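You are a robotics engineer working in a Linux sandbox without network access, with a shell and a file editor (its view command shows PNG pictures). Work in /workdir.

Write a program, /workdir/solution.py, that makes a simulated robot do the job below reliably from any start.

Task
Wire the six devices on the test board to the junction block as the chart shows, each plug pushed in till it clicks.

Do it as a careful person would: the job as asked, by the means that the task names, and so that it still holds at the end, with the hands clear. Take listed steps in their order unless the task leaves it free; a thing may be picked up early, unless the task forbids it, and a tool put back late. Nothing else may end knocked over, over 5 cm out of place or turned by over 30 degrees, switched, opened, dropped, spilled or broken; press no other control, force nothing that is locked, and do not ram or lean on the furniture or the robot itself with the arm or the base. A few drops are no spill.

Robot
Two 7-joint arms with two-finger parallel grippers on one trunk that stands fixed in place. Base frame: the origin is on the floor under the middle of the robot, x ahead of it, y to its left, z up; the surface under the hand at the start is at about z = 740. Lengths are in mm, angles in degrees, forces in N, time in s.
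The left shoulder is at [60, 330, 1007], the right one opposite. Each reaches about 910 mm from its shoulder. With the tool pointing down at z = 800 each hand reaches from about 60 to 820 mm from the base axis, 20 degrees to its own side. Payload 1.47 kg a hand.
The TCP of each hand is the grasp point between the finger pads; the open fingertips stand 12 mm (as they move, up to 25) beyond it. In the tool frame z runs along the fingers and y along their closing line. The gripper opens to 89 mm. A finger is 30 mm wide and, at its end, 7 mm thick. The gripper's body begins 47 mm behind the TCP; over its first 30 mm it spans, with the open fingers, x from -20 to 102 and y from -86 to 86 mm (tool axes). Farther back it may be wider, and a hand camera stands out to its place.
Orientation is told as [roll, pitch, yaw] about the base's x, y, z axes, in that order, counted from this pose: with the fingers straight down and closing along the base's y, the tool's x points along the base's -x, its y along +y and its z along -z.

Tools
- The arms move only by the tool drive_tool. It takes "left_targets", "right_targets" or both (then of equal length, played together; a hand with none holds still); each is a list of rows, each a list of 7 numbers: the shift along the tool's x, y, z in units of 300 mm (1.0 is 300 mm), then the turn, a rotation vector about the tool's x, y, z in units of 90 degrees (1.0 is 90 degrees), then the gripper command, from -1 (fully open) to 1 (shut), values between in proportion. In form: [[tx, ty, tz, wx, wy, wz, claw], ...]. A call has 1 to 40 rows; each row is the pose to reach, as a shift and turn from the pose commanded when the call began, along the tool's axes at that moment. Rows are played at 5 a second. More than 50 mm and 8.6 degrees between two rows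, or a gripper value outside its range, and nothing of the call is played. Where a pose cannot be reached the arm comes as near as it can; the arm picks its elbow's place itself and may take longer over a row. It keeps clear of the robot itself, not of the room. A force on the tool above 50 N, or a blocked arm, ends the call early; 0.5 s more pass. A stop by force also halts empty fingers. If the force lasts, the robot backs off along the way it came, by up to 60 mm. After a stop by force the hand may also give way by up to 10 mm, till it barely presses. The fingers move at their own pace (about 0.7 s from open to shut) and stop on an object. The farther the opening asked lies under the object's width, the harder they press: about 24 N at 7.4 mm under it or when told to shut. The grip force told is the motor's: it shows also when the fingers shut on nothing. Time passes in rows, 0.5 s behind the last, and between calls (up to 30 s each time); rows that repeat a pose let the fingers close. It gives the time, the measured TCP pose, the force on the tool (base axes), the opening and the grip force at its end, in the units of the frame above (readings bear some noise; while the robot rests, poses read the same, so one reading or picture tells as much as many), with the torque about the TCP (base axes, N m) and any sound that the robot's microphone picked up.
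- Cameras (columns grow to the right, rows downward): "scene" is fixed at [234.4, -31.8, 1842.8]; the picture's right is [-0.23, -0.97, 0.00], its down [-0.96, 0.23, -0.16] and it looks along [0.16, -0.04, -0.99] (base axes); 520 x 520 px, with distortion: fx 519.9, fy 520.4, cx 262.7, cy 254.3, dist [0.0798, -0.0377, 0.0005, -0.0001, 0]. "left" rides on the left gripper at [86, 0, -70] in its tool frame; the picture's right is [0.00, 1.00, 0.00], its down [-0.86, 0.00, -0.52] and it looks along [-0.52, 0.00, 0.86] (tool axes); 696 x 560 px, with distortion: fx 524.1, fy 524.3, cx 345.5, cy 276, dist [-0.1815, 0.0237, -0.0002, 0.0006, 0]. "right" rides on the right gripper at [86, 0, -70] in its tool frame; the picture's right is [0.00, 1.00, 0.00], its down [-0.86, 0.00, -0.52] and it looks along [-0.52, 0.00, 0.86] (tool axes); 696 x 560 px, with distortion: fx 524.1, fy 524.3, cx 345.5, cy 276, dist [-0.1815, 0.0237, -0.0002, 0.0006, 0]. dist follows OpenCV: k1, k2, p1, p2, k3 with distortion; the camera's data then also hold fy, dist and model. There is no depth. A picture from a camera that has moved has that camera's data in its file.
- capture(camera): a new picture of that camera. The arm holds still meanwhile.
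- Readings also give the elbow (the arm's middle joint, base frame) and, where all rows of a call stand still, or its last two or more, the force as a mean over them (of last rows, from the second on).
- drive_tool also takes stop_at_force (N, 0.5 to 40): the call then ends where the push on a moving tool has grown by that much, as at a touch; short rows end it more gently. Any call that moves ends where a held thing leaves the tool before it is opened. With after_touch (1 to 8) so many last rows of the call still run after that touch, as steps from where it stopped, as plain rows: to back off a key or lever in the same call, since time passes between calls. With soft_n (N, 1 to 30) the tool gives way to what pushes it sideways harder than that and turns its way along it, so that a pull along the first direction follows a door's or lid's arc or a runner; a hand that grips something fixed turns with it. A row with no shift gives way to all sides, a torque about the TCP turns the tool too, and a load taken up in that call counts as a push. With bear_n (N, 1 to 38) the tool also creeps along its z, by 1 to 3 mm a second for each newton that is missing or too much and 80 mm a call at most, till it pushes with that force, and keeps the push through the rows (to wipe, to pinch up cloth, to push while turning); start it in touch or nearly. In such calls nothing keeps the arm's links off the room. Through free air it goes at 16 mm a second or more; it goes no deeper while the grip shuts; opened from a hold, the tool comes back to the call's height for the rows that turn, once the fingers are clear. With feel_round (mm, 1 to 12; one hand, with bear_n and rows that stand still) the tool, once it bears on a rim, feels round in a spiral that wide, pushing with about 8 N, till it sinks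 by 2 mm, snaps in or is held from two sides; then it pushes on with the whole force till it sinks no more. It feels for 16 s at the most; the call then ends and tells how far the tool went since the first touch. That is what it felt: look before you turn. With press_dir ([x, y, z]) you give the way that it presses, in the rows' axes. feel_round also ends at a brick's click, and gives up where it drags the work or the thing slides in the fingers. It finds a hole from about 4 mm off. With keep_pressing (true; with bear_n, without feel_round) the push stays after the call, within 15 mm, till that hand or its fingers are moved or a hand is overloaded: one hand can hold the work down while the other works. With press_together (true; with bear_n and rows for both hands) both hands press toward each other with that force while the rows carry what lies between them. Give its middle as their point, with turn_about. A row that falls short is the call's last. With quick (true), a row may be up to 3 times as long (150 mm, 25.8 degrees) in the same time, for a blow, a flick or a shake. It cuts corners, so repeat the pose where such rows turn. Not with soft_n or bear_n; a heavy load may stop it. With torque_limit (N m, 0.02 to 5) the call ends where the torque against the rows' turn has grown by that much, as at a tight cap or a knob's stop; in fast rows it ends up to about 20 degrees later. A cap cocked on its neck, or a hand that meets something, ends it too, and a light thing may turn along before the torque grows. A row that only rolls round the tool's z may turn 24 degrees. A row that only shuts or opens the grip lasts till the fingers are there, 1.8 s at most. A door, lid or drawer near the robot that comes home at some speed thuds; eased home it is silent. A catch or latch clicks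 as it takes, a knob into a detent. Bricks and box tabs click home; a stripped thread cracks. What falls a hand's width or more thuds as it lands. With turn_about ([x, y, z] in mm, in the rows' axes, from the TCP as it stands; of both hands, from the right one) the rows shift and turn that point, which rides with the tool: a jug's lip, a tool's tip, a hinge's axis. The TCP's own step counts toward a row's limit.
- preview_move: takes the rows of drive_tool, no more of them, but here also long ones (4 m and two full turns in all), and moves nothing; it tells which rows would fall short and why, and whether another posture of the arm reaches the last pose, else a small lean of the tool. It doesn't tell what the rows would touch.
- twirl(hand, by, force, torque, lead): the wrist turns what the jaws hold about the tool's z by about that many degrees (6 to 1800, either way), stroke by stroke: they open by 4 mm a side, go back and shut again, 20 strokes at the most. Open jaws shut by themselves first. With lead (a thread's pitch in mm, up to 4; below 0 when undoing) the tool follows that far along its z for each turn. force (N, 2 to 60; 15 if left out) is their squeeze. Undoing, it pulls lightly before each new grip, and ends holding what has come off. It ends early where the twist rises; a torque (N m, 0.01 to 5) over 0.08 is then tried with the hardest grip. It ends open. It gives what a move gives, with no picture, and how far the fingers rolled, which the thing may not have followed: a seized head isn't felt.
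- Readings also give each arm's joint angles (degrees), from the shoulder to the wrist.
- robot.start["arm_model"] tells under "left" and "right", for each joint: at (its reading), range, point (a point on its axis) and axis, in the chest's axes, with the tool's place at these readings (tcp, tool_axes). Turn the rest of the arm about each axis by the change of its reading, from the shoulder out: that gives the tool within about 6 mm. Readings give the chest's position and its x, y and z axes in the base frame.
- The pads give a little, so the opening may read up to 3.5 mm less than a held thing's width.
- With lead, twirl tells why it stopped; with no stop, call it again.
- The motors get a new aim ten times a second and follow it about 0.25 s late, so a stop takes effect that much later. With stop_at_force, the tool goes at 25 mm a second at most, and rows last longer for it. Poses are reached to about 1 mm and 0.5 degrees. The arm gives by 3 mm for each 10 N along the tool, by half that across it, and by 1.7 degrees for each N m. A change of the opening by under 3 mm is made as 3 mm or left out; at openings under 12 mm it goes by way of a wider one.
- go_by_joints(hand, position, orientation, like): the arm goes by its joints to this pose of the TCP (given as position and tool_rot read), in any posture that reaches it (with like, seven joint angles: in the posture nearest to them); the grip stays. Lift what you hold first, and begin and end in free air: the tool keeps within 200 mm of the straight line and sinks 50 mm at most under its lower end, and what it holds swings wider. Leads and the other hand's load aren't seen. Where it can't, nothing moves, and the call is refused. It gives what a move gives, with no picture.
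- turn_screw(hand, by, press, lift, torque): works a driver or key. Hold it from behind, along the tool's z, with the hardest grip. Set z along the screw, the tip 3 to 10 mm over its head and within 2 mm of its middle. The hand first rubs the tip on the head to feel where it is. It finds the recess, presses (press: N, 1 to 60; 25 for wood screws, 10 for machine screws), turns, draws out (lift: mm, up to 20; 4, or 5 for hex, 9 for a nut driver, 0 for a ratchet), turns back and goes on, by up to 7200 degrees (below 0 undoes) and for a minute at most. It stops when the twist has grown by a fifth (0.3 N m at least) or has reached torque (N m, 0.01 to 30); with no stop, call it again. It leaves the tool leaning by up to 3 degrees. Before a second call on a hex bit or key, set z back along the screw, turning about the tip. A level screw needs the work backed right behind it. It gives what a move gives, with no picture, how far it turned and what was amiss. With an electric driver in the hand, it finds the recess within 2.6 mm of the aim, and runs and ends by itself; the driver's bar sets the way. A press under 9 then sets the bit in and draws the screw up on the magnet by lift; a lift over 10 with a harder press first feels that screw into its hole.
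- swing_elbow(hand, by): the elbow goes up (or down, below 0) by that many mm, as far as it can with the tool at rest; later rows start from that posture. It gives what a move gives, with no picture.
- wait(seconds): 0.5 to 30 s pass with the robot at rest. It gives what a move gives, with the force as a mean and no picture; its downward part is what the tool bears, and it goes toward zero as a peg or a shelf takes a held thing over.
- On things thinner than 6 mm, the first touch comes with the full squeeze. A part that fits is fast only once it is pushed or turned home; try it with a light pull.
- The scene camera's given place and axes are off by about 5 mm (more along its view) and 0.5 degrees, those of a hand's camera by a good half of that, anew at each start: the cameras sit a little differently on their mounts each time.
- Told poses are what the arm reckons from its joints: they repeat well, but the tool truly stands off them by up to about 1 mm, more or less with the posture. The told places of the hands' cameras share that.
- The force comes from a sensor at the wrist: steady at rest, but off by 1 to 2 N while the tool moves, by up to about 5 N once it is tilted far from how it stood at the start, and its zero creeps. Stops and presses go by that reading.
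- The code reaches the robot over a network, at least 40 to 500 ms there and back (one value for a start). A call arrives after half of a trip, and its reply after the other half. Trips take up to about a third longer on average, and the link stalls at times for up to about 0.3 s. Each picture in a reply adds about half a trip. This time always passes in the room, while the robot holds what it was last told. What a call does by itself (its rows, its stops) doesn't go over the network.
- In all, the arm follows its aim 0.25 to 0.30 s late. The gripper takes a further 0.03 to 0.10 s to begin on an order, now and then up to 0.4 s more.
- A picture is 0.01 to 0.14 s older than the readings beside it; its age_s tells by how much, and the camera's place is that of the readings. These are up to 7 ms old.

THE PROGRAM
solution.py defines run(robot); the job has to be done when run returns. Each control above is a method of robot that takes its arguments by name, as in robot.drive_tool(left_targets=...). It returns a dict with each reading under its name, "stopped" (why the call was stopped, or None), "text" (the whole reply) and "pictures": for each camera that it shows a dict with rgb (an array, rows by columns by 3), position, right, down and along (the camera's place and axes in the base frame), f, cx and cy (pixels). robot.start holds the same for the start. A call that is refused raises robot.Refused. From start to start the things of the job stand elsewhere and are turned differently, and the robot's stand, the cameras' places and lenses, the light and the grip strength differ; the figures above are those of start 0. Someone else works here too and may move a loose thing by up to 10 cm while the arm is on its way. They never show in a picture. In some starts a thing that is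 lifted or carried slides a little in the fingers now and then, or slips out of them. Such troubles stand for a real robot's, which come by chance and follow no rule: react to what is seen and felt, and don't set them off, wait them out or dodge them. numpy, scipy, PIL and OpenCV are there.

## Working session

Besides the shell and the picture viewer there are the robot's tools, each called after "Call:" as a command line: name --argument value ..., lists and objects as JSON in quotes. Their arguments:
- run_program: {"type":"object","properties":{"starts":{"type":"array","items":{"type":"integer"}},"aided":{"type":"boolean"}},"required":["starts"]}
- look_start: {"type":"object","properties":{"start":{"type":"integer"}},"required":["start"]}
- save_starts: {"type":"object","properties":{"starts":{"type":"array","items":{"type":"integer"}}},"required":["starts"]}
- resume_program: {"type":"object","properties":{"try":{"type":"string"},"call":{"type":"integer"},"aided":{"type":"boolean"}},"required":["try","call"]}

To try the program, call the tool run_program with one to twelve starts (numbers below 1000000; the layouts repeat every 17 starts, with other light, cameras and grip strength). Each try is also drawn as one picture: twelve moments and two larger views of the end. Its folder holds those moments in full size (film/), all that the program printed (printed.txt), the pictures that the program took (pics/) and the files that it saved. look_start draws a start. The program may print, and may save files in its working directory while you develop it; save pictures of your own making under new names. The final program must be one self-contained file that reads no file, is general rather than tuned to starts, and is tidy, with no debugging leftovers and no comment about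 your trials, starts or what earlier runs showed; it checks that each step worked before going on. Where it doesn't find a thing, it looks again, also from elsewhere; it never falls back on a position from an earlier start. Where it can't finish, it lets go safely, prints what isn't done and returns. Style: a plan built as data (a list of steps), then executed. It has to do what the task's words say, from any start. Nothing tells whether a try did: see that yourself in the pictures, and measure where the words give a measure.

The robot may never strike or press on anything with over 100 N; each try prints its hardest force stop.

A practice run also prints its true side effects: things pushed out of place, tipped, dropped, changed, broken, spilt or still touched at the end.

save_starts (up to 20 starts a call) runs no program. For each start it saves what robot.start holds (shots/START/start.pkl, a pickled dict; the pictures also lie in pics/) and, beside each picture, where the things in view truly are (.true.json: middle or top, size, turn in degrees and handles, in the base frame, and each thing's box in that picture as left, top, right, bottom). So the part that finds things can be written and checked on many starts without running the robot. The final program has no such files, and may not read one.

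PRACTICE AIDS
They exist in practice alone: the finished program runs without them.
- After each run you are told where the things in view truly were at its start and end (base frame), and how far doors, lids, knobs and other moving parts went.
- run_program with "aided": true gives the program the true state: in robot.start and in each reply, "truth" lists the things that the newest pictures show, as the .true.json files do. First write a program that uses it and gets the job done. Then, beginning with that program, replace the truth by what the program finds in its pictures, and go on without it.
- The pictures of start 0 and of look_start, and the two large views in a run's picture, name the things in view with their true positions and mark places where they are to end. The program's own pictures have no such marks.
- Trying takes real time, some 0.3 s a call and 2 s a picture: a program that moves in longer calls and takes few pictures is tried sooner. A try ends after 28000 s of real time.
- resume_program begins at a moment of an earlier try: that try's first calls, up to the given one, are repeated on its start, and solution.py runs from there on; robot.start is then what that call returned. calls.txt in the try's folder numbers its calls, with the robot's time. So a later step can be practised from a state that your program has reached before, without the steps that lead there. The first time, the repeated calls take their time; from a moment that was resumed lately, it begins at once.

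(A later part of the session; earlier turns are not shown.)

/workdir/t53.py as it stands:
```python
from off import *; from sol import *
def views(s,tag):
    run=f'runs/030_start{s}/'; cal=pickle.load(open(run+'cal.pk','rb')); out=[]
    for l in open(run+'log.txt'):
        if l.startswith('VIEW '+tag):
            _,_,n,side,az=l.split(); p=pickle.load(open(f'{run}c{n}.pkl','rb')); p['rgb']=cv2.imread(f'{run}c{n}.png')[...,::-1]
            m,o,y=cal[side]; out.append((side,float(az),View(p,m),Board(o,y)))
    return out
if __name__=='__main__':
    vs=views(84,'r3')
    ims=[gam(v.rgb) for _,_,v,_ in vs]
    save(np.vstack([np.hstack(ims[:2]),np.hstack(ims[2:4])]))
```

Call:
run_program --starts '[86,87,88,89,90,92]' --aided true

```text
start 86: the program ran to its end; ended at 478 s after 243 calls; force stops 0; side effects: none; picture: runs/031_start86/film.png
truly, at the start (base frame, mm): yellow lead middle [379.0, 338.0, 743.0]; yellow plug middle [322.0, 459.0, 747.0], turned 17.0 degrees; yellow plug middle [362.0, 471.0, 747.0], turned -164.0 degrees; grey lead middle [296.0, -19.0, 743.0]; grey plug middle [294.0, 115.0, 747.0], turned 172.0 degrees; grey plug middle [335.0, 109.0, 747.0], turned 170.0 degrees; grey lead middle [317.0, -315.0, 743.0]; grey plug middle [300.0, -182.0, 747.0], turned 178.0 degrees; grey plug middle [342.0, -183.0, 747.0], turned 177.0 degrees; yellow lead middle [449.0, 339.0, 745.0]; yellow plug middle [452.0, 433.0, 747.0], turned 40.0 degrees; yellow plug middle [485.0, 458.0, 747.0], turned -143.0 degrees; grey lead middle [381.0, -81.0, 744.0]; grey plug middle [373.0, 27.0, 747.0], turned 146.0 degrees; grey plug middle [408.0, 4.0, 747.0], turned -33.0 degrees; grey lead middle [430.0, -298.0, 743.0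]
truly, at the end (base frame, mm): yellow lead middle [563.0, 178.0, 875.0]; yellow plug middle [510.0, 291.0, 810.0], turned 35.0 degrees; yellow plug middle [519.0, 53.0, 801.0], turned -44.0 degrees; grey lead middle [588.0, 131.0, 829.0]; grey plug middle [517.0, 85.0, 795.0], turned 27.0 degrees; grey plug middle [510.0, 150.0, 814.0], turned -119.0 degrees; grey lead middle [556.0, -178.0, 877.0]; grey plug middle [519.0, -52.0, 800.0], turned 79.0 degrees; grey plug middle [510.0, -290.0, 799.0], turned -34.0 degrees; yellow lead middle [448.0, 339.0, 743.0]; yellow plug middle [450.0, 432.0, 748.0], turned 39.0 degrees; yellow plug middle [485.0, 458.0, 748.0], turned -146.0 degrees; grey lead middle [349.0, -393.0, 743.0]; grey plug middle [311.0, -271.0, 748.0], turned 149.0 degrees; grey plug middle [336.0, -322.0, 748.0], turned 174.0 degrees; grey lead middle [432.0, -298.0, 743.0]
half 4.2 
half 3.1 
half 4.1 
seated ['signal lamp', 'port 5', 'emergency stop', 'port 2', 'port 1', 'tag scanner'] risen {}
truth {'emergency stop': 1.5, 'port 2': 5.7, 'port 1': -0.3, 'tag scanner': 4.7, 'port 5': 4.7, 'signal lamp': -0.3}

start 87: the program ran to its end; ended at 664 s after 334 calls; force stops 0; side effects: none; picture: runs/031_start87/film.png
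truly, at the start (base frame, mm): yellow lead middle [383.0, 189.0, 743.0]; yellow plug middle [389.0, 323.0, 747.0], turned 163.0 degrees; yellow plug middle [430.0, 314.0, 747.0], turned 168.0 degrees; grey lead middle [291.0, -202.0, 741.0]; grey plug middle [320.0, -70.0, 747.0], turned -22.0 degrees; grey plug middle [359.0, -86.0, 747.0], turned -22.0 degrees; grey lead middle [368.0, -491.0, 743.0]; grey plug middle [338.0, -361.0, 747.0], turned -176.0 degrees; grey plug middle [380.0, -358.0, 747.0], turned -177.0 degrees; yellow lead middle [385.0, 47.0, 743.0]; yellow plug middle [429.0, 173.0, 747.0], turned 158.0 degrees; yellow plug middle [464.0, 155.0, 747.0], turned 151.0 degrees; grey lead middle [382.0, -166.0, 743.0]; grey plug middle [418.0, -37.0, 747.0], turned 155.0 degrees; grey plug middle [456.0, -54.0, 747.0], turned 153.0 degrees; grey lead middle [430.0, -515.0, 743.0]
truly, at the end (base frame, mm): yellow lead middle [614.0, 27.0, 857.0]; yellow plug middle [560.0, 140.0, 809.0], turned 35.0 degrees; yellow plug middle [568.0, -99.0, 795.0], turned -83.0 degrees; grey lead middle [389.0, -516.0, 744.0]; grey plug middle [369.0, -383.0, 747.0], turned 4.0 degrees; grey plug middle [443.0, -389.0, 748.0], turned 164.0 degrees; grey lead middle [369.0, -491.0, 743.0]; grey plug middle [338.0, -361.0, 748.0], turned -175.0 degrees; grey plug middle [382.0, -357.0, 747.0], turned -176.0 degrees; yellow lead middle [385.0, 47.0, 743.0]; yellow plug middle [429.0, 173.0, 747.0], turned 158.0 degrees; yellow plug middle [464.0, 155.0, 747.0], turned 151.0 degrees; grey lead middle [646.0, -46.0, 862.0]; grey plug middle [562.0, 0.0, 815.0], turned 44.0 degrees; grey plug middle [568.0, -65.0, 795.0], turned -25.0 degrees; grey lead middle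 [573.0, -343.0, 827.0]
wire signal lamp: the grey plug is not where it should be
half 4.4 
half 4.4 
half 4.7 
seated ['signal lamp', 'port 5', 'emergency stop', 'port 2', 'port 1', 'tag scanner'] risen {'port 2': array([0.8, 3.8, 0. ])}
truth {'emergency stop': 0.5, 'port 2': 5.7, 'tag scanner': 5.7, 'port 1': -0.3}
seated ['signal lamp', 'port 5', 'emergency stop', 'port 2', 'port 1', 'tag scanner'] risen {}
truth {'emergency stop': 0.5, 'port 2': -0.3, 'tag scanner': 5.7, 'port 1': -0.3}

start 88: the program ran to its end; ended at 658 s after 354 calls; force stops 0; side effects: none; picture: runs/031_start88/film.png
truly, at the start (base frame, mm): yellow lead middle [298.0, 178.0, 742.0]; yellow plug middle [333.0, 307.0, 747.0], turned -25.0 degrees; yellow plug middle [371.0, 290.0, 747.0], turned -25.0 degrees; grey lead middle [354.0, -113.0, 744.0]; grey plug middle [346.0, 16.0, 747.0], turned -11.0 degrees; grey plug middle [388.0, 21.0, 748.0], turned -174.0 degrees; grey lead middle [326.0, -375.0, 743.0]; grey plug middle [355.0, -243.0, 747.0], turned 158.0 degrees; grey plug middle [394.0, -259.0, 747.0], turned 157.0 degrees; yellow lead middle [472.0, 319.0, 743.0]; yellow plug middle [542.0, 396.0, 747.0], turned -12.0 degrees; yellow plug middle [583.0, 388.0, 747.0], turned 167.0 degrees; grey lead middle [388.0, 10.0, 743.0]; grey plug middle [406.0, 142.0, 747.0], turned 163.0 degrees; grey plug middle [446.0, 131.0, 747.0], turned 163.0 degrees; grey lead middle [481.0, -301.0, 743.0]
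truly, at the end (base frame, mm): yellow lead middle [521.0, 271.0, 778.0]; yellow plug middle [560.0, 290.0, 809.0], turned 42.0 degrees; yellow plug middle [486.0, 105.0, 749.0], turned -7.0 degrees; grey lead middle [389.0, -405.0, 743.0]; grey plug middle [389.0, -282.0, 748.0], turned -155.0 degrees; grey plug middle [369.0, -270.0, 748.0], turned -174.0 degrees; grey lead middle [605.0, -178.0, 880.0]; grey plug middle [569.0, -52.0, 801.0], turned 79.0 degrees; grey plug middle [560.0, -290.0, 799.0], turned -38.0 degrees; yellow lead middle [472.0, 319.0, 743.0]; yellow plug middle [542.0, 396.0, 748.0], turned -11.0 degrees; yellow plug middle [583.0, 388.0, 748.0], turned -12.0 degrees; grey lead middle [633.0, 134.0, 819.0]; grey plug middle [559.0, 150.0, 809.0], turned 18.0 degrees; grey plug middle [568.0, 85.0, 795.0], turned -111.0 degrees; grey lead middle [481.0, -301.0, 743.0]
half 4.6 
half 0.4 
wire tag scanner: the grey plug is not where it should be
wire tag scanner: the grey plug is not where it should be
half 4.3 
seated ['signal lamp', 'port 5', 'emergency stop', 'tag scanner', 'port 1'] risen {'port 1': array([1.5, 0.8, 0. ])}
truth {'emergency stop': 0.5, 'port 5': 5.7, 'signal lamp': -0.3, 'tag scanner': -0.3, 'port 1': 4.7}
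seated ['signal lamp', 'port 5', 'emergency stop', 'tag scanner', 'port 1'] risen {}
truth {'emergency stop': 0.5, 'port 5': 5.7, 'signal lamp': -0.3, 'tag scanner': -0.3, 'port 1': -0.3}

start 89: the program ran to its end; ended at 481 s after 264 calls; force stops 0; side effects: none; picture: runs/031_start89/film.png
truly, at the start (base frame, mm): yellow lead middle [441.0, 249.0, 743.0]; yellow plug middle [398.0, 376.0, 747.0], turned 10.0 degrees; yellow plug middle [440.0, 383.0, 747.0], turned -171.0 degrees; grey lead middle [457.0, -12.0, 743.0]; grey plug middle [371.0, 91.0, 747.0], turned -149.0 degrees; grey plug middle [407.0, 113.0, 747.0], turned -150.0 degrees; grey lead middle [430.0, -320.0, 746.0]; grey plug middle [388.0, -194.0, 747.0], turned -161.0 degrees; grey plug middle [412.0, -190.0, 748.0], turned -156.0 degrees; yellow lead middle [540.0, 374.0, 743.0]; yellow plug middle [597.0, 475.0, 747.0], turned -13.0 degrees; yellow plug middle [638.0, 465.0, 747.0], turned 166.0 degrees; grey lead middle [511.0, -58.0, 745.0]; grey plug middle [501.0, 66.0, 747.0], turned -179.0 degrees; grey plug middle [543.0, 66.0, 747.0], turned 180.0 degrees; grey lead middle [461.0, -291.0, 745.0]
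truly, at the end (base frame, mm): yellow lead middle [663.0, 226.0, 874.0]; yellow plug middle [610.0, 340.0, 809.0], turned 26.0 degrees; yellow plug middle [620.0, 102.0, 801.0], turned -54.0 degrees; grey lead middle [684.0, 180.0, 826.0]; grey plug middle [617.0, 135.0, 795.0], turned 17.0 degrees; grey plug middle [611.0, 201.0, 815.0], turned -142.0 degrees; grey lead middle [655.0, -134.0, 828.0]; grey plug middle [644.0, 31.0, 773.0], turned 135.0 degrees; grey plug middle [559.0, -289.0, 757.0], turned -119.0 degrees; yellow lead middle [540.0, 374.0, 743.0]; yellow plug middle [597.0, 475.0, 748.0], turned -13.0 degrees; yellow plug middle [638.0, 465.0, 748.0], turned 166.0 degrees; grey lead middle [413.0, -345.0, 755.0]; grey plug middle [426.0, -231.0, 748.0], turned -176.0 degrees; grey plug middle [406.0, -211.0, 748.0], turned 2.0 degrees; grey lead middle [668.0, -130.0, 843.0]
half 3.1 
half 4.4 
half 2.6 
seated ['signal lamp', 'port 5', 'emergency stop', 'port 2', 'port 1', 'tag scanner'] risen {}
truth {'emergency stop': 0.5, 'port 2': 5.7, 'port 1': -0.3, 'tag scanner': 5.7}

start 90: the program ran to its end; ended at 684 s after 323 calls; force stops 0; side effects: none; picture: runs/031_start90/film.png
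truly, at the start (base frame, mm): yellow lead middle [393.0, 139.0, 743.0]; yellow plug middle [325.0, 255.0, 747.0], turned 22.0 degrees; yellow plug middle [365.0, 270.0, 747.0], turned -159.0 degrees; grey lead middle [379.0, -128.0, 743.0]; grey plug middle [344.0, 1.0, 747.0], turned -174.0 degrees; grey plug middle [386.0, 6.0, 747.0], turned -175.0 degrees; grey lead middle [321.0, -420.0, 743.0]; grey plug middle [331.0, -286.0, 747.0], turned 166.0 degrees; grey plug middle [372.0, -296.0, 747.0], turned 166.0 degrees; yellow lead middle [509.0, 146.0, 750.0]; yellow plug middle [459.0, 256.0, 747.0], turned -147.0 degrees; yellow plug middle [494.0, 280.0, 748.0], turned -142.0 degrees; grey lead middle [451.0, -180.0, 745.0]; grey plug middle [443.0, -67.0, 747.0], turned -173.0 degrees; grey plug middle [485.0, -62.0, 747.0], turned -173.0 degrees; grey lead middle [411.0, -404.0, 743.0]
truly, at the end (base frame, mm): yellow lead middle [605.0, 77.0, 880.0]; yellow plug middle [559.0, 190.0, 809.0], turned 39.0 degrees; yellow plug middle [570.0, -48.0, 800.0], turned -84.0 degrees; grey lead middle [623.0, 45.0, 814.0]; grey plug middle [567.0, -15.0, 795.0], turned 13.0 degrees; grey plug middle [560.0, 51.0, 814.0], turned -142.0 degrees; grey lead middle [608.0, -277.0, 876.0]; grey plug middle [569.0, -152.0, 800.0], turned 80.0 degrees; grey plug middle [560.0, -390.0, 799.0], turned -36.0 degrees; yellow lead middle [509.0, 146.0, 750.0]; yellow plug middle [459.0, 256.0, 748.0], turned -148.0 degrees; yellow plug middle [494.0, 279.0, 748.0], turned -132.0 degrees; grey lead middle [451.0, -180.0, 743.0]; grey plug middle [442.0, -67.0, 748.0], turned 7.0 degrees; grey plug middle [485.0, -62.0, 747.0], turned -173.0 degrees; grey lead middle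 [386.0, -507.0, 745.0]
half 1.7 
wire emergency stop: the yellow plug is not where it should be
half 3.9 
wire tag scanner: the grey plug is not where it should be
half 3.8 
seated ['signal lamp', 'port 5', 'emergency stop', 'port 2', 'port 1', 'tag scanner'] risen {}
truth {'emergency stop': 0.5, 'port 2': 4.7, 'port 1': -0.3, 'tag scanner': 4.7, 'port 5': 4.7, 'signal lamp': -0.3}

start 92: the program ran to its end; ended at 523 s after 267 calls; force stops 0; side effects: none; picture: runs/031_start92/film.png
truly, at the start (base frame, mm): yellow lead middle [260.0, 182.0, 727.0]; yellow plug middle [319.0, 301.0, 747.0], turned -38.0 degrees; yellow plug middle [351.0, 275.0, 747.0], turned -39.0 degrees; grey lead middle [286.0, -241.0, 740.0]; grey plug middle [316.0, -110.0, 747.0], turned -22.0 degrees; grey plug middle [354.0, -126.0, 747.0], turned -22.0 degrees; grey lead middle [341.0, -486.0, 743.0]; grey plug middle [337.0, -352.0, 747.0], turned 172.0 degrees; grey plug middle [379.0, -357.0, 747.0], turned 171.0 degrees; yellow lead middle [471.0, 63.0, 743.0]; yellow plug middle [415.0, 172.0, 747.0], turned 38.0 degrees; yellow plug middle [448.0, 197.0, 747.0], turned -143.0 degrees; grey lead middle [429.0, -189.0, 743.0]; grey plug middle [440.0, -55.0, 747.0], turned 166.0 degrees; grey plug middle [481.0, -65.0, 747.0], turned 164.0 degrees; grey lead middle [482.0, -527.0, 743.0]
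truly, at the end (base frame, mm): yellow lead middle [259.0, 183.0, 727.0]; yellow plug middle [319.0, 301.0, 748.0], turned -38.0 degrees; yellow plug middle [351.0, 274.0, 748.0], turned -40.0 degrees; grey lead middle [388.0, -536.0, 743.0]; grey plug middle [413.0, -400.0, 747.0], turned -15.0 degrees; grey plug middle [426.0, -417.0, 747.0], turned -4.0 degrees; grey lead middle [602.0, -328.0, 880.0]; grey plug middle [569.0, -203.0, 800.0], turned 79.0 degrees; grey plug middle [559.0, -440.0, 799.0], turned -39.0 degrees; yellow lead middle [623.0, 23.0, 853.0]; yellow plug middle [560.0, 140.0, 809.0], turned 35.0 degrees; yellow plug middle [568.0, -99.0, 795.0], turned -15.0 degrees; grey lead middle [635.0, -22.0, 823.0]; grey plug middle [568.0, -65.0, 795.0], turned 27.0 degrees; grey plug middle [559.0, 0.0, 809.0], turned -141.0 degrees; grey lead middle [481.0, -526.0, 743.0]
half 5.1 
half 5.5 
half 5.0 
seated ['signal lamp', 'port 5', 'emergency stop', 'port 2', 'port 1', 'tag scanner'] risen {'port 2': array([-0.8,  0. ,  0. ])}
truth {'port 5': 4.7, 'signal lamp': -0.3, 'emergency stop': 0.5, 'port 2': 4.7, 'port 1': -0.3, 'tag scanner': 4.7}
seated ['signal lamp', 'port 5', 'emergency stop', 'port 2', 'port 1', 'tag scanner'] risen {'tag scanner': array([1.9, 0.8, 0. ])}
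truth {'port 5': 4.7, 'signal lamp': -0.3, 'emergency stop': 0.5, 'port 2': -0.3, 'port 1': -0.3, 'tag scanner': 4.7}
```

```bash
cd /workdir; ls; ls runs | tail -20; cat mk.sh; wc -l src/*.py
```

```text
__pycache__
cal0.py
dev.py
e1.py
e10.py
e11.py
e12.py
e2.py
e3.py
e4.py
e5.py
e6.py
e7.py
e8.py
e9.py
ed.py
k1.py
k10.py
k11.py
k2.py
k3.py
k3b.py
k4.py
k5.py
k6.py
k7.py
k8.py
k9.py
lg.sh
lib0.py
mk.sh
mk11.py
mkjob.py
mont.py
off.py
pics
pu.py
runs
shots
sm.sh
sol.py
solution.py
src
start0
t1.py
t10.py
t11.py
t12.py
t13.py
t14.py
t15.py
t16.py
t17.py
t18.py
t19.py
t2.py
t20.py
t21.py
t22.py
t23.py
t24.py
t25.py
t26.py
t27.py
t28.py
t29.py
t3.py
t30.py
t31.py
t33.py
t34.py
t35.py
t36.py
t37.py
t38.py
t39.py
t4.py
t40.py
t41.py
t42.py
t43.py
t44.py
t45.py
t46.py
t47.py
t48.py
t49.py
t5.py
t50.py
t51.py
t52.py
t53.py
t54.py
t55.py
t56.py
t57.py
t58.py
t59.py
t6.py
t60.py
t61.py
t62.py
t63.py
t7.py
t8.py
t9.py
tab11.py
tmp
028_start73
028_start74
028_start75
028_start76
028_start77
028_start78
028_start79
029_start74
030_start80
030_start81
030_start82
030_start83
030_start84
030_start91
031_start86
031_start87
031_start88
031_start89
031_start90
031_start92
#!/bin/bash
# mk.sh [experiment.py] : dev build ; mk.sh final : plain build without the log lines
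cd /workdir
if [ "$1" = final ]; then cat src/*.py | grep -vE '^\s*log\(' > solution.py; else cat src/*.py $1 dev.py > solution.py; fi
cat src/*.py > sol.py; python3 -m py_compile solution.py
  265 src/10_base.py
  158 src/20_plugs.py
   37 src/22_standing.py
   82 src/25_map.py
  104 src/30_chart.py
  238 src/40_hand.py
  319 src/45_ways.py
  471 src/50_job.py
 1674 total
```

```bash
cd /workdir; cat src/22_standing.py; cat t61.py; cat tmp/e12.py 2>/dev/null || cat e12.py
```

```text
# ---------------------------------------------------------------- plugs in their sockets

def standing_fit(view, mouth, shifts):
    """For each shift of its top, how well a plug that stands in a socket fits a picture, by its sides and shoulder."""
    colours = np.log(cv2.GaussianBlur(view.rgb.astype(np.float32), (0, 0), 0.6) + 10.0)
    facing = azimuth_of(view.place - mouth)

    def seen(rings, turns):
        points = np.array([height * UP + radius * level(facing + turn) for height, radius in rings for turn in turns])
        shares = np.minimum(0.25 + points[:, 2:] / 42.0, 1.0) * [1.0, 1.0, 0.0] + UP
        return view.sample(mouth + points + shares * shifts[:, None], colours)

    outline = np.array([*((height, PLUG_RADIUS) for height in np.linspace(4.0, 29.0, 6)), (37.0, 4.0), (40.0, 3.4)])
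    flanks, front = (-90.0, 90.0), np.linspace(-70.0, 70.0, 9)
    sides = np.linalg.norm(seen(outline + [0.0, 1.0], flanks) - seen(outline - [0.0, 1.0], flanks), axis=-1)
    shoulder = np.mean(seen([(32.0, 7.0)], front) - seen([(30.0, PLUG_RADIUS)], front), axis=-1)
    return (np.tanh(sides / 0.3).mean(axis=1) + np.tanh(shoulder / 0.15).mean(axis=1)) / 2


def risen_plugs(views, board, sockets):
    """The sockets whose plugs stand too high, and how far the tops of those plugs lean.

    Views from two sides tell a rise from a lean; a shift that the plugs have in common is the camera's own error.
    """
    if not sockets:
        return {}
    leans = np.arange(-7.5, 7.6, 0.75)
    shifts = np.array(list(product(leans, leans, np.arange(-4.0, 10.1, 0.5))))
    fits = {socket: np.mean([standing_fit(view, board.socket(socket), shifts) for view in views], axis=0)
            - 0.005 * np.linalg.norm(shifts[:, :2], axis=1) for socket in sockets}
    shifts -= np.median([shifts[fit.argmax()] for fit in fits.values()], axis=0)
    high, home = shifts[:, 2] >= 3.0, shifts[:, 2] <= 1.5
    log("STAND", [(socket, shifts[fit.argmax()].round(1).tolist(), round(float(fit.max()), 2), round(float(fit[high].max(initial=0.0) - fit[home].max()), 2)) for socket, fit in fits.items()])
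    return {socket: shifts[fit.argmax()] * [1.0, 1.0, 0.0] for socket, fit in fits.items()
            if fit[high].max(initial=0.0) > max(fit[home].max() + 0.08, 0.55)}
import sol
from t53 import *
from t43 import cal,pics,vw
rows=[]
def log(tag,r): rows.extend((x[3],x[2],cur,x[0],x[1]) for x in r)
sol.log=log
for s in (80,82,83,84):
  for tag in ('r1','r2','r3'):
    vs=views(s,tag); cur=f'{s}{tag}'
    for side in ('left','right'):
        mine=[(v,b) for sd,az,v,b in vs if sd==side and abs(az)>1]; b=mine[0][1]
        names=[n for n in SOCKETS if (SOCKETS[n][1]>0)==(side=='left') and all(find_ring(v,b.socket(n),2.,0.8) is None for v,_ in mine)]
        r=risen_plugs([v for v,_ in mine],b,names)
        if r: print(cur,r)
for cur in [f'026_start{s}' for s in range(60,70)]+[f'028_start{s}' for s in range(70,80)]:
    m,b=cal(cur); r=risen_plugs([vw(p,m) for p in pics(cur)[-2:]],b,PORTS)
    if r: print(cur,r)
for r in sorted(rows,reverse=True)[:10]: print(r)
print(len(rows))
class R: start=pickle.load(open('shots/4/start.pkl','rb'))
job=Job(R)
for ahead,left,az in ((-40.0, 227.0, -55.0), (-57.0, 90.0, 35.0)):
    es=[]
    for x,y in product((500,518,568,618,668,690),(-170,-150,-100,-50,0,50,100)):
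        b=Board(np.array([x,y,740.]),0)
        es+=[h.arm.best_posture([looking_at(b.to_base([ahead,h.outward*left,55]),360,h.outward*az,55)])[1] for h in job.hands]
    print(np.sort(es)[:10].round())

def truth_z(job,tag):
    zs={}
    for t in job.hands[0].robot.capture(camera='scene')['truth']:
        if 'plug' in t['name']:
            s=min(SOCKETS,key=lambda s:np.linalg.norm(job.board.socket(s)[:2]-t['centre'][:2]))
            if s in job.seated and np.linalg.norm(job.board.socket(s)[:2]-t['centre'][:2])<12: zs[s]=round(t['centre'][2]-740-SOCKETS[s][2]-15.3,1)
    print(tag,zs)
def run(robot):
    global PUSHES,push_home
    job=Job(robot); plan=make_plan(job)
    for step in plan[:4]: carry_out(job,step)
    full,real=PUSHES,push_home
    def half(hand,hold,mouth):
        global PUSHES
        if job.loose_end is None: return real(hand,hold,mouth)
        PUSHES=full[:2]; real(hand,hold,mouth); PUSHES=full
        print('half',round(mouth[2]-hold.nose_of(hand)[2],1),hand.sounds); return True
    push_home=half
    for d in ('signal lamp','emergency stop','tag scanner'): carry_out(job,Step('wire '+d,job.wire,(d,),4))
    push_home=real
    check,mend=Step('check',job.check_plugs),Step('mend',job.push_risen_plugs)
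    for k in range(2):
        carry_out(job,check); print('seated',list(job.seated),'risen',job.risen); job.park(); truth_z(job,'truth')
        if not job.risen: break
        carry_out(job,mend)
    if robot.last['t']<800:
        carry_out(job,Step('survey',job.survey)); carry_out(job,Step('draw',job.draw_out,('grey',),1)); job.park()
```

```bash
cd /workdir; cat src/50_job.py
```

```text
# ---------------------------------------------------------------- the work

@dataclass
class LooseEnd:
    """The second plug of a lead: the socket of the first, how it lies or should lie, and the tries left at it."""
    anchor: str
    plug: Plug
    tries: int = 3


class Job:
    """The state of the work, and the actions that a plan is made of."""

    def __init__(self, robot):
        self.hands = [Hand(robot, side) for side in ("left", "right")]
        self.board = self.table = self.loose_end = None
        self.links = {}
        self.seated, self.risen, self.all_well = {}, {}, False
        self.tried_plugs, self.tried_lays, self.missed_takes = [], [], []
        self.lookouts = cycle((-1.0, -200.0, 200.0, 1.0, -120.0, 120.0))
        self.troubles, self.rescues_left = 0, 2

    def hand_on(self, side):
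        return self.hands[0 if side > 0.0 else 1]

    def hand_at(self, socket):
        return self.hand_on(SOCKETS[socket][1])

    def other(self, hand):
        return self.hand_on(-hand.outward)

    def bring(self, hand, pose, *ahead):
        """Bring an empty hand to a pose in free air, with the other hand out of its way."""
        self.other(hand).park()
        hand.rise()
        hand.swing_to(pose.at_height(max(pose.place[2], TRAVEL_Z)), pose, *ahead)
        if pose.place[2] < TRAVEL_Z or hand.opening < FULL_OPENING:
            hand.move(pose, opening=FULL_OPENING, settle=0 if hand.opening == FULL_OPENING else 3)

    def make_ready(self, hand, way):
        """Have a hand at work, in a posture for a way."""
        if hand.parked or not self.other(hand).parked:
            self.bring(hand, *way)
        else:
            hand.prepare(*way)

    def park(self):
        for hand in self.hands:
            hand.park()

    def let_go(self):
        """After a trouble, lay down what is held and raise the hands."""
        for hand in self.hands:
            if hand.holds:
                with suppress(Trouble):
                    hand.rise()
                    inward = self.board.from_base(hand.place)[1] - hand.outward * 50.0
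                    along_table = Plug(self.board.to_base([-190.0, inward, PLUG_RADIUS]), hand.outward * -90.0, "")
                    near = self.loose_end.plug if self.loose_end else along_table
                    self.lay_down(Grip(hand), self.free_place(hand, near))
            if hand.opening == 0.0:
                hand.grip(BODY.opening)
            with suppress(Trouble):
                hand.rise()

    # ------------------------------------------------------------ getting to know the place

    def find_board(self):
        for y in islice(self.lookouts, 3):
            hand = self.hand_on(y)
            self.bring(hand, looking_at(np.array([560.0, y, TABLE_Z]), 420.0))
            if board := find_board(hand.look()):
                self.board = board
                return
        raise Trouble("the junction block is not in view")

    def calibrate(self, hand):
        """Look at the sockets from several sides, to learn how the camera sits on its mount."""
        poses = [looking_at(self.board.to_base([0.0, hand.outward * left, 45.0]), distance,
                            hand.outward * azimuth, tilt)
                 for left, distance, azimuth, tilt in ((60, 240, -65, 20), (160, 240, 65, 20),
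                                                       (220, 230, 20, 31), (110, 210, 20, 60))]
        self.bring(hand, *poses)
        pictures = [hand.picture()]
        for pose in poses[1:]:
            hand.move(pose)
            pictures.append(hand.picture())
        try:
            hand.mount_error, hand.board = fit_mount(pictures, self.board)
        except Trouble:
            self.find_board()
            raise
        self.board, self.table = hand.board, TableMap(hand.board)

    def read_chart(self):
        foot, facing, hand = self.board.to_base([PLATE_BACK + 70.0, 0.0, 0.0]), 0.0, self.hands[0]
        for distance in (460.0, 460.0, 520.0, 420.0):
            self.bring(hand, looking_at(foot + 20.0 * UP, distance, facing / 2, 68.0))
            view = hand.look()
            with suppress(Trouble):
                foot, facing = find_chart(view, self.board)
                self.links = {link.device: link for link in read_chart(view, foot, facing)}
                return
            hand = self.hand_on(foot[1])
        raise Trouble("the chart cannot be read")

    def survey(self):
        """Map the table in front of the board, beginning on the side of the hand that is at work."""
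        side = -1.0 if self.hands[0].parked else 1.0
        for ahead, left in ((-170, 420), (-200, 140), (-200, -140), (-170, -420)):
            hand = self.hand_on(side * left)
            self.bring(hand, looking_at(self.board.to_base([ahead, side * left, 0.0]), 440.0, 0.0, 20.0))
            self.table.update(hand.look())

    # ------------------------------------------------------------ picking up

    def look_for(self, hand, plug, ahead):
        """Find a plug where it lay or was laid, and see it from close by."""
        rivals = self.table.plugs if self.loose_end else []
        others = [other for other in rivals if other is not plug and other.colour == plug.colour]
        close = True
        for turn in (40.0, -40.0, 0.0, 0.0):
            for looker in (hand, self.other(hand)):
                pose = (Grip(looker).close_look(plug) if close else
                        looking_at(plug.middle, 400.0, looker.heading(plug.middle) + looker.outward * turn, 20.0))
                if looker.reaches([pose]):
                    break
            self.bring(looker, pose, *(ahead if looker is hand and hand.reaches([pose, *ahead]) else ()))
            seen = [other for other in self.table.update(looker.look()) if other.colour == plug.colour]
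            found = identify(plug, seen, others)
            log("FOUND", close, found and ((found.middle - plug.middle).round()[:2], round(wrap(found.azimuth - plug.azimuth)), 'crowd', round(self.table.crowding(found, BODY, ~self.table.bare), 2), 'hits', Grip(hand).hits(found)))
            if found and close and np.linalg.norm(found.middle - plug.middle) < 60.0:
                return found
            plug, close = found or plug, found is not None
        self.loose_end = None
        raise Trouble(f"the {plug.colour} plug is not where it should be")

    def free_place(self, hand, plug):
        """A place near a plug where it would lie free for a hand to pick up.

        A cable can be drawn or swung round, but not pushed, so the plug keeps away from where its cable comes from.
        """
        if self.loose_end:
            root, farthest = np.append(self.board.socket(self.loose_end.anchor)[:2], PLUG_Z), SLACK_DISTANCE
        else:
            root, farthest = plug.middle - TAIL_DISTANCE * level(plug.azimuth), 2 * TAIL_DISTANCE
        grip, choices, clearance = Grip(hand), [], self.table.clearance(self.table.bare)
        for distance, direction, turn in product(np.arange(TAIL_DISTANCE, farthest, 10.0), np.arange(0.0, 360.0, 3.0),
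                                                 (0.0, -25.0, 25.0)):
            place = Plug(root + distance * level(direction), wrap(direction + turn), plug.colour)
            if self.board.from_base(place.middle)[0] < PLATE_FRONT:
                room = self.table.lookup(clearance, place.middle + np.outer([-35.0, 0.0, 25.0], level(place.azimuth)))
                effort = 0.05 * place.gap_to(plug) + 0.25 * abs(turn) + hand.stretch(place.middle)
                choices.append((effort - min(*room, 40.0), place))
        places = [place for _, place in sorted(choices, key=lambda choice: choice[0])
                  if not grip.hits(place, 28.0) and abs(grip.pose(place).azimuth - hand.heading(place.middle)) < 165.0]
        if not places:
            raise Trouble("there is no free place on the table")
        return next((place for place in places if hand.reaches(grip.way(place), least_ease=14.0)), places[0])

    def misses(self, grip, plug):
        """How often such a grip has failed at a plug."""
        return sum((old.part, old.height) == (grip.part, grip.height) and plug.overlaps(old_plug)
                   for old, old_plug in self.missed_takes)

    def lift(self, grip, plug, height, ahead):
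        try:
            self.make_ready(grip.hand, grip.way(plug) + ahead)
            take(grip, plug, height)
        except Trouble:
            self.missed_takes.append((grip, plug))
            raise
        self.table.forget(plug)

    def lay_down(self, grip, place):
        if self.loose_end:
            self.loose_end.plug = place
        set_down(grip, place)

    def shift(self, hand, plug):
        """Take a plug by any grip that fits, above the cables round it, and lay it where it is handy."""
        place, bulky = self.free_place(hand, plug), self.table.bulky()

        def cost(grip):
            return (self.table.crowding(plug, grip.part, bulky) + 0.03 * (grip.part != BODY)
                    + 0.3 * self.misses(grip, plug) + 0.002 * grip.hand.stretch(plug.middle))

        grips = [Grip(mover, part, tilt, turn, CABLE_THICKNESS) for mover, part, tilt, turn
                 in product((hand, self.other(hand)), (BODY, NOSE, BOOT), (0.0, 20.0), (180.0, 0.0))]
        for grip in sorted(grips, key=cost):
            way = grip.way(plug) + grip.way(place)
            if not grip.hits(plug) and abs(way[0].azimuth - way[-1].azimuth) < 180.0 and grip.hand.reaches(way):
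                log("SHIFT", grip.hand.side, plug.middle[:2], round(plug.azimuth), place.middle[:2], round(place.azimuth), grip.part.along, grip.tilt, grip.turn, [round(float(cost(g)), 2) for g in grips[:12:4]])
                self.lift(grip, plug, 50.0, grip.way(place))
                self.lay_down(grip, place)
                return place
        raise Trouble(f"the {plug.colour} plug cannot be reached")

    def draw_out(self, colour):
        """Lift a loose lead by its cable and drag it along the table, to bring its plugs into the open."""
        for stretch, side, turn in product(self.table.cable_stretches(colour), (1.0, -1.0), (180.0, 0.0)):
            left = np.clip(self.board.from_base(stretch.middle)[1], -150.0, 150.0)
            hand = self.hand_on(side * left)
            grip = Grip(hand, CABLE, 0.0, turn)
            way, place = way_along(grip, stretch, left)
            way.insert(0, grip.pose(stretch).at_height(HANGING_Z))
            if not (self.misses(grip, stretch) or grip.hits(stretch)) and hand.reaches(grip.way(stretch) + way):
                log("DRAW", hand.side, stretch.middle[:2], stretch.azimuth, place.middle[:2])
                self.lift(grip, stretch, 50.0, way)
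                hand.move(*way, speed=120.0, ramp=SWING_ROWS)
                set_down(grip, place)
                return
        raise Trouble(f"no loose {colour} lead is in view")

    def rescue_overhanging(self):
        """Draw back a lead whose plugs hang over the table's edge, before another lead can sweep it off."""
        loose = Counter(link.colour for link in self.links.values() if link.sockets.isdisjoint(self.seated))
        for colour, leads in loose.items():
            if self.rescues_left and self.table.overhangs(colour, leads):
                self.rescues_left -= 1
                self.draw_out(colour)
                self.survey()

    def pass_over(self, hand, colour):
        """Lift the held lead clear and lay it out on the table, with its free end toward the other hand."""
        grip = Grip(hand)
        way, place = way_along(grip, Plug(hand.place, hand.outward * 90.0, colour), hand.outward * 30.0)
        way[0].tilt = CAMERA_LEAN
        hand.move(way_up(hand, hand.place), speed=150.0, ramp=SWING_ROWS)
        hand.prepare(*way, grip.pose(place))
        hand.move(*way, speed=120.0, ramp=SWING_ROWS)
        set_down(grip, place)

    def awkwardness(self, grip, plug):
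        """Zero where the gripper is free to take a plug; more the more is in its way."""
        return self.table.crowding(plug, BODY, ~self.table.bare) + 0.3 * grip.hits(plug)

    def pick_up(self, hand, plug, ahead):
        """Take a plug for plugging in; where it lies awkwardly, shift it first."""
        grip = Grip(hand)
        for _ in range(4):
            plug = self.look_for(hand, plug, grip.way(plug) + ahead)
            if self.loose_end:
                self.loose_end.plug = plug
            if self.awkwardness(grip, plug) < 0.03 and not self.misses(grip, plug) and hand.reaches(grip.way(plug)):
                self.lift(grip, plug, 100.0, ahead)
                return
            plug = self.shift(hand, plug)
        if self.loose_end:
            self.loose_end.tries = 0
        raise Trouble(f"the {plug.colour} plug does not lie free")

    # ------------------------------------------------------------ the first end of a lead

    def lays(self, link, hand, bare):
        """For each socket of a link that the hand serves, the lay with the most room for the tail, and its cost."""
        clearance = self.table.clearance(bare)

        def cost(lay):
            spots = np.array([lay.on_table(distance, turn)
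                              for distance, turn in product((185.0, 220.0, 255.0, 290.0), (-12.0, -4.0, 6.0))])
            room = np.minimum(self.table.lookup(clearance, spots), 45.0)
            repeats = sum(np.linalg.norm(old.tail.middle - lay.tail.middle) < 50.0 for old in self.tried_lays)
            toward_edge = abs(lay.direction - self.board.yaw) - 122.0
            return 15.0 * repeats + 0.2 * toward_edge + 8.0 * Grip(hand).hits(lay.tail, 5.0) - 1.2 * room.mean()

        for socket in (link.port, link.device) if hand.outward == link.side else (link.port,):
            lay = min((Lay(hand, link.colour, socket, self.board.yaw + hand.outward * turn)
                       for turn in range(122, 147, 4)), key=cost)
            yield cost(lay), lay

    def plug_cost(self, link, hand, plug):
        """How ill a plug suits a link and a hand.

        The lead's bend should curl to the side where the tail is laid, and that should be the device's side.
        """
        partner = min((other for other in self.table.plugs if other is not plug), key=plug.gap_to, default=plug)
        curl = (partner.middle - plug.middle) @ level(plug.azimuth - 90.0)
        crossing = 15.0 + 60.0 * sum(old.hand is hand for old in self.tried_lays)
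        return (150.0 * min(self.awkwardness(Grip(hand), plug), 0.5) + 20.0 * (curl * hand.outward < 0.0)
                + crossing * (hand.outward != link.side)
                - 0.08 * link.side * self.board.from_base(plug.middle)[1]
                + 30.0 * sum(plug.overlaps(old) for old in self.tried_plugs))

    def strain(self, link, plug, lay):
        """A cost for the arms' coming near their limits with both ends of a lead."""
        second, (socket,) = self.hand_on(link.side), link.sockets - {lay.socket}
        eases = (lay.hand.arm.best_posture(Grip(lay.hand).way(plug) + lay.way_from(plug.middle))[1],
                 second.arm.best_posture(Grip(second).way(lay.tail) + way_in(second, socket))[1])
        return 3.0 * np.clip(12.0 - np.array(eases), 0.0, 30.0).sum()

    def loose_plugs(self, colour):
        """The plugs of a colour on the table, but for those that have failed twice."""
        return [plug for plug in self.table.plugs
                if plug.colour == colour and sum(plug.overlaps(old) for old in self.tried_plugs) < 2]

    def choose_beginning(self, link):
        """The plug to begin a link with, and its lay."""
        choices = []
        for plug in self.loose_plugs(link.colour):
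            bare = self.table.bare_without(plug)
            choices += [(cost + self.plug_cost(link, hand, plug), plug, lay)
                        for hand in self.hands for cost, lay in self.lays(link, hand, bare)]
        least, best = np.inf, None
        for cost, plug, lay in sorted(choices, key=lambda choice: choice[0]):
            if cost < least and (cost := cost + self.strain(link, plug, lay)) < least:
                least, best = cost, (plug, lay)
        if best is None:
            raise Trouble(f"no {link.colour} plug lies ready")
        log("CHOOSE", link, best[1].hand.side, best[0].middle[:2], best[1].socket, best[1].tail.middle[:2], round(best[1].direction), round(least), len(self.table.plugs))
        return best

    def lay_and_plug_in(self, lay):
        """Lift the held lead clear of all others, lay its tail down and push the held plug in."""
        hand = lay.hand
        self.tried_lays.append(lay)
        up, *ahead = lay.way_from(hand.place)
        over, above, landed, *down = lay.way_down()
        hand.move(up, speed=150.0, ramp=SWING_ROWS)
        hand.prepare(*ahead)
        hand.move(over, speed=150.0, ramp=SWING_ROWS)
        hand.move(above, speed=80.0)
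        hand.move(landed, speed=25.0, settle=3)
        hand.move(*down, speed=110.0)
        plug_in(hand, lay.socket)
        self.seated[lay.socket] = hand
        self.loose_end = LooseEnd(lay.socket, lay.tail)
        back_off(hand, lay.socket)

    def begin(self, link):
        self.survey()
        self.rescue_overhanging()
        if not self.loose_plugs(link.colour):
            self.draw_out(link.colour)
            self.survey()
        plug, lay = self.choose_beginning(link)
        self.tried_plugs.append(plug)
        self.pick_up(lay.hand, plug, lay.way_from(plug.middle))
        self.lay_and_plug_in(lay)

    def begin_again(self, link, socket, tail):
        """Draw a lead's first plug out again, to lay its tail anew; on the other side, if it got caught on this one."""
        hand = self.seated[socket]
        self.survey()
        if tail:
            self.table.forget(tail)
        _, lay = min(self.lays(link, hand, self.table.bare), key=lambda choice: choice[0])
        log("AGAIN", link, lay.socket, lay.tail.middle[:2], round(lay.direction))
        *_, seat, back, away = way_in(hand, socket)
        self.bring(hand, away, back, seat, *lay.way_from(seat.place))
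        unplug(hand, socket)
        del self.seated[socket]
        if tail and hand.outward != link.side:
            self.pass_over(hand, link.colour)
            self.begin(link)
        else:
            self.lay_and_plug_in(lay)

    # ------------------------------------------------------------ whole links

    def finish(self, link):
        hand, (socket,) = self.hand_on(link.side), link.sockets - self.seated.keys()
        self.loose_end.tries -= 1
        self.pick_up(hand, self.loose_end.plug, way_in(hand, socket))
        plug_in(hand, socket)
        self.seated[socket] = hand
        self.loose_end, self.tried_plugs, self.tried_lays, self.missed_takes = None, [], [], []
        back_off(hand, socket)

    def wire(self, device):
        """Do what is still to do to join a device to its port."""
        link = self.links[device]
        seated = link.sockets & self.seated.keys()
        if seated == link.sockets:
            return
        own_end = self.loose_end if self.loose_end and self.loose_end.anchor in seated else None
        if own_end is None or own_end.tries == 0:
            self.loose_end = None
            if seated:
                self.begin_again(link, *seated, own_end and own_end.plug)
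            else:
                self.begin(link)
        self.finish(link)

    # ------------------------------------------------------------ the wired board

    def check_plugs(self):
        """Look at each half of the board from two sides, for sockets that have lost their plugs and for risen plugs."""
        if self.all_well:
            return
        views = {hand: [] for hand in self.hands}
        for (ahead, left, azimuth), hand in product(((-40.0, 227.0, -55.0), (-57.0, 90.0, 35.0)), self.hands):
            target = self.board.to_base([ahead, hand.outward * left, 55.0])
            self.bring(hand, looking_at(target, 360.0, hand.outward * azimuth, 55.0))
            views[hand].append(hand.look())
        self.risen = {}
        for hand in self.hands:
            sockets = [socket for socket in self.seated if self.hand_at(socket) is hand]
            for socket, view in product(sockets, views[hand]):
                if find_ring(view, hand.board.socket(socket), 2.0, least_response=0.8) is not None:
                    log("EMPTY", socket)
                    self.seated.pop(socket, None)
            self.risen.update(risen_plugs(views[hand], hand.board, self.seated.keys() & sockets))
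        self.all_well = len(self.seated) == len(SOCKETS) and not self.risen

    def push_risen_plugs(self):
        while self.risen:
            socket, lean = self.risen.popitem()
            hand = self.hand_at(socket)
            *_, seat, back, away = way_in(hand, socket)
            self.bring(hand, away, back, seat)
            push_again(hand, socket, lean)


# ---------------------------------------------------------------- the plan

# After so many troubles, more tries would only tangle the leads.
MOST_TROUBLES = 15


@dataclass
class Step:
    """An action of the job; it is tried again after a trouble, and without a vital one the work cannot go on."""
    title: str
    action: Callable
    arguments: tuple = ()
    tries: int = 3
    vital: bool = False


def make_plan(job):
    """The steps of the job; the later checks and the second round of wiring do only what is still needed.

    The devices come in an order that keeps the loops of wired leads off the sockets that are still open.
    """
    devices = ("signal lamp", "emergency stop", "vacuum switch", "gate switch", "tag scanner", "light barrier")
    wiring = [Step(f"wire the {device}", job.wire, (device,), tries=6) for device in devices]
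    calibration = [Step(f"calibrate the {hand.side} camera", job.calibrate, (hand,), vital=True)
                   for hand in reversed(job.hands)]
    check = Step("check the plugs", job.check_plugs)
    mend = Step("push the risen plugs home", job.push_risen_plugs)
    return [Step("find the board", job.find_board, vital=True),
            *calibration,
            Step("read the chart", job.read_chart, vital=True),
            *wiring, check, mend, *wiring, check, mend, check]


def carry_out(job, step):
    for _ in range(step.tries):
        try:
            step.action(*step.arguments)
            return True
        except Trouble as trouble:
            print(f"{step.title}: {trouble}")
            log("TROUBLE", trouble)
            job.troubles += 1
            job.let_go()
    return False


def run(robot):
    job = Job(robot)
    for step in make_plan(job):
        if not carry_out(job, step) and (step.vital or job.troubles >= MOST_TROUBLES):
            print(f"Could not {step.title}.")
            break
    carry_out(job, Step("clear the hands", job.park))
    unfinished = [socket for socket in SOCKETS if socket not in job.seated or socket in job.risen]
    print(f"Not plugged in: {', '.join(unfinished)}." if unfinished else "All six devices are wired.")
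```

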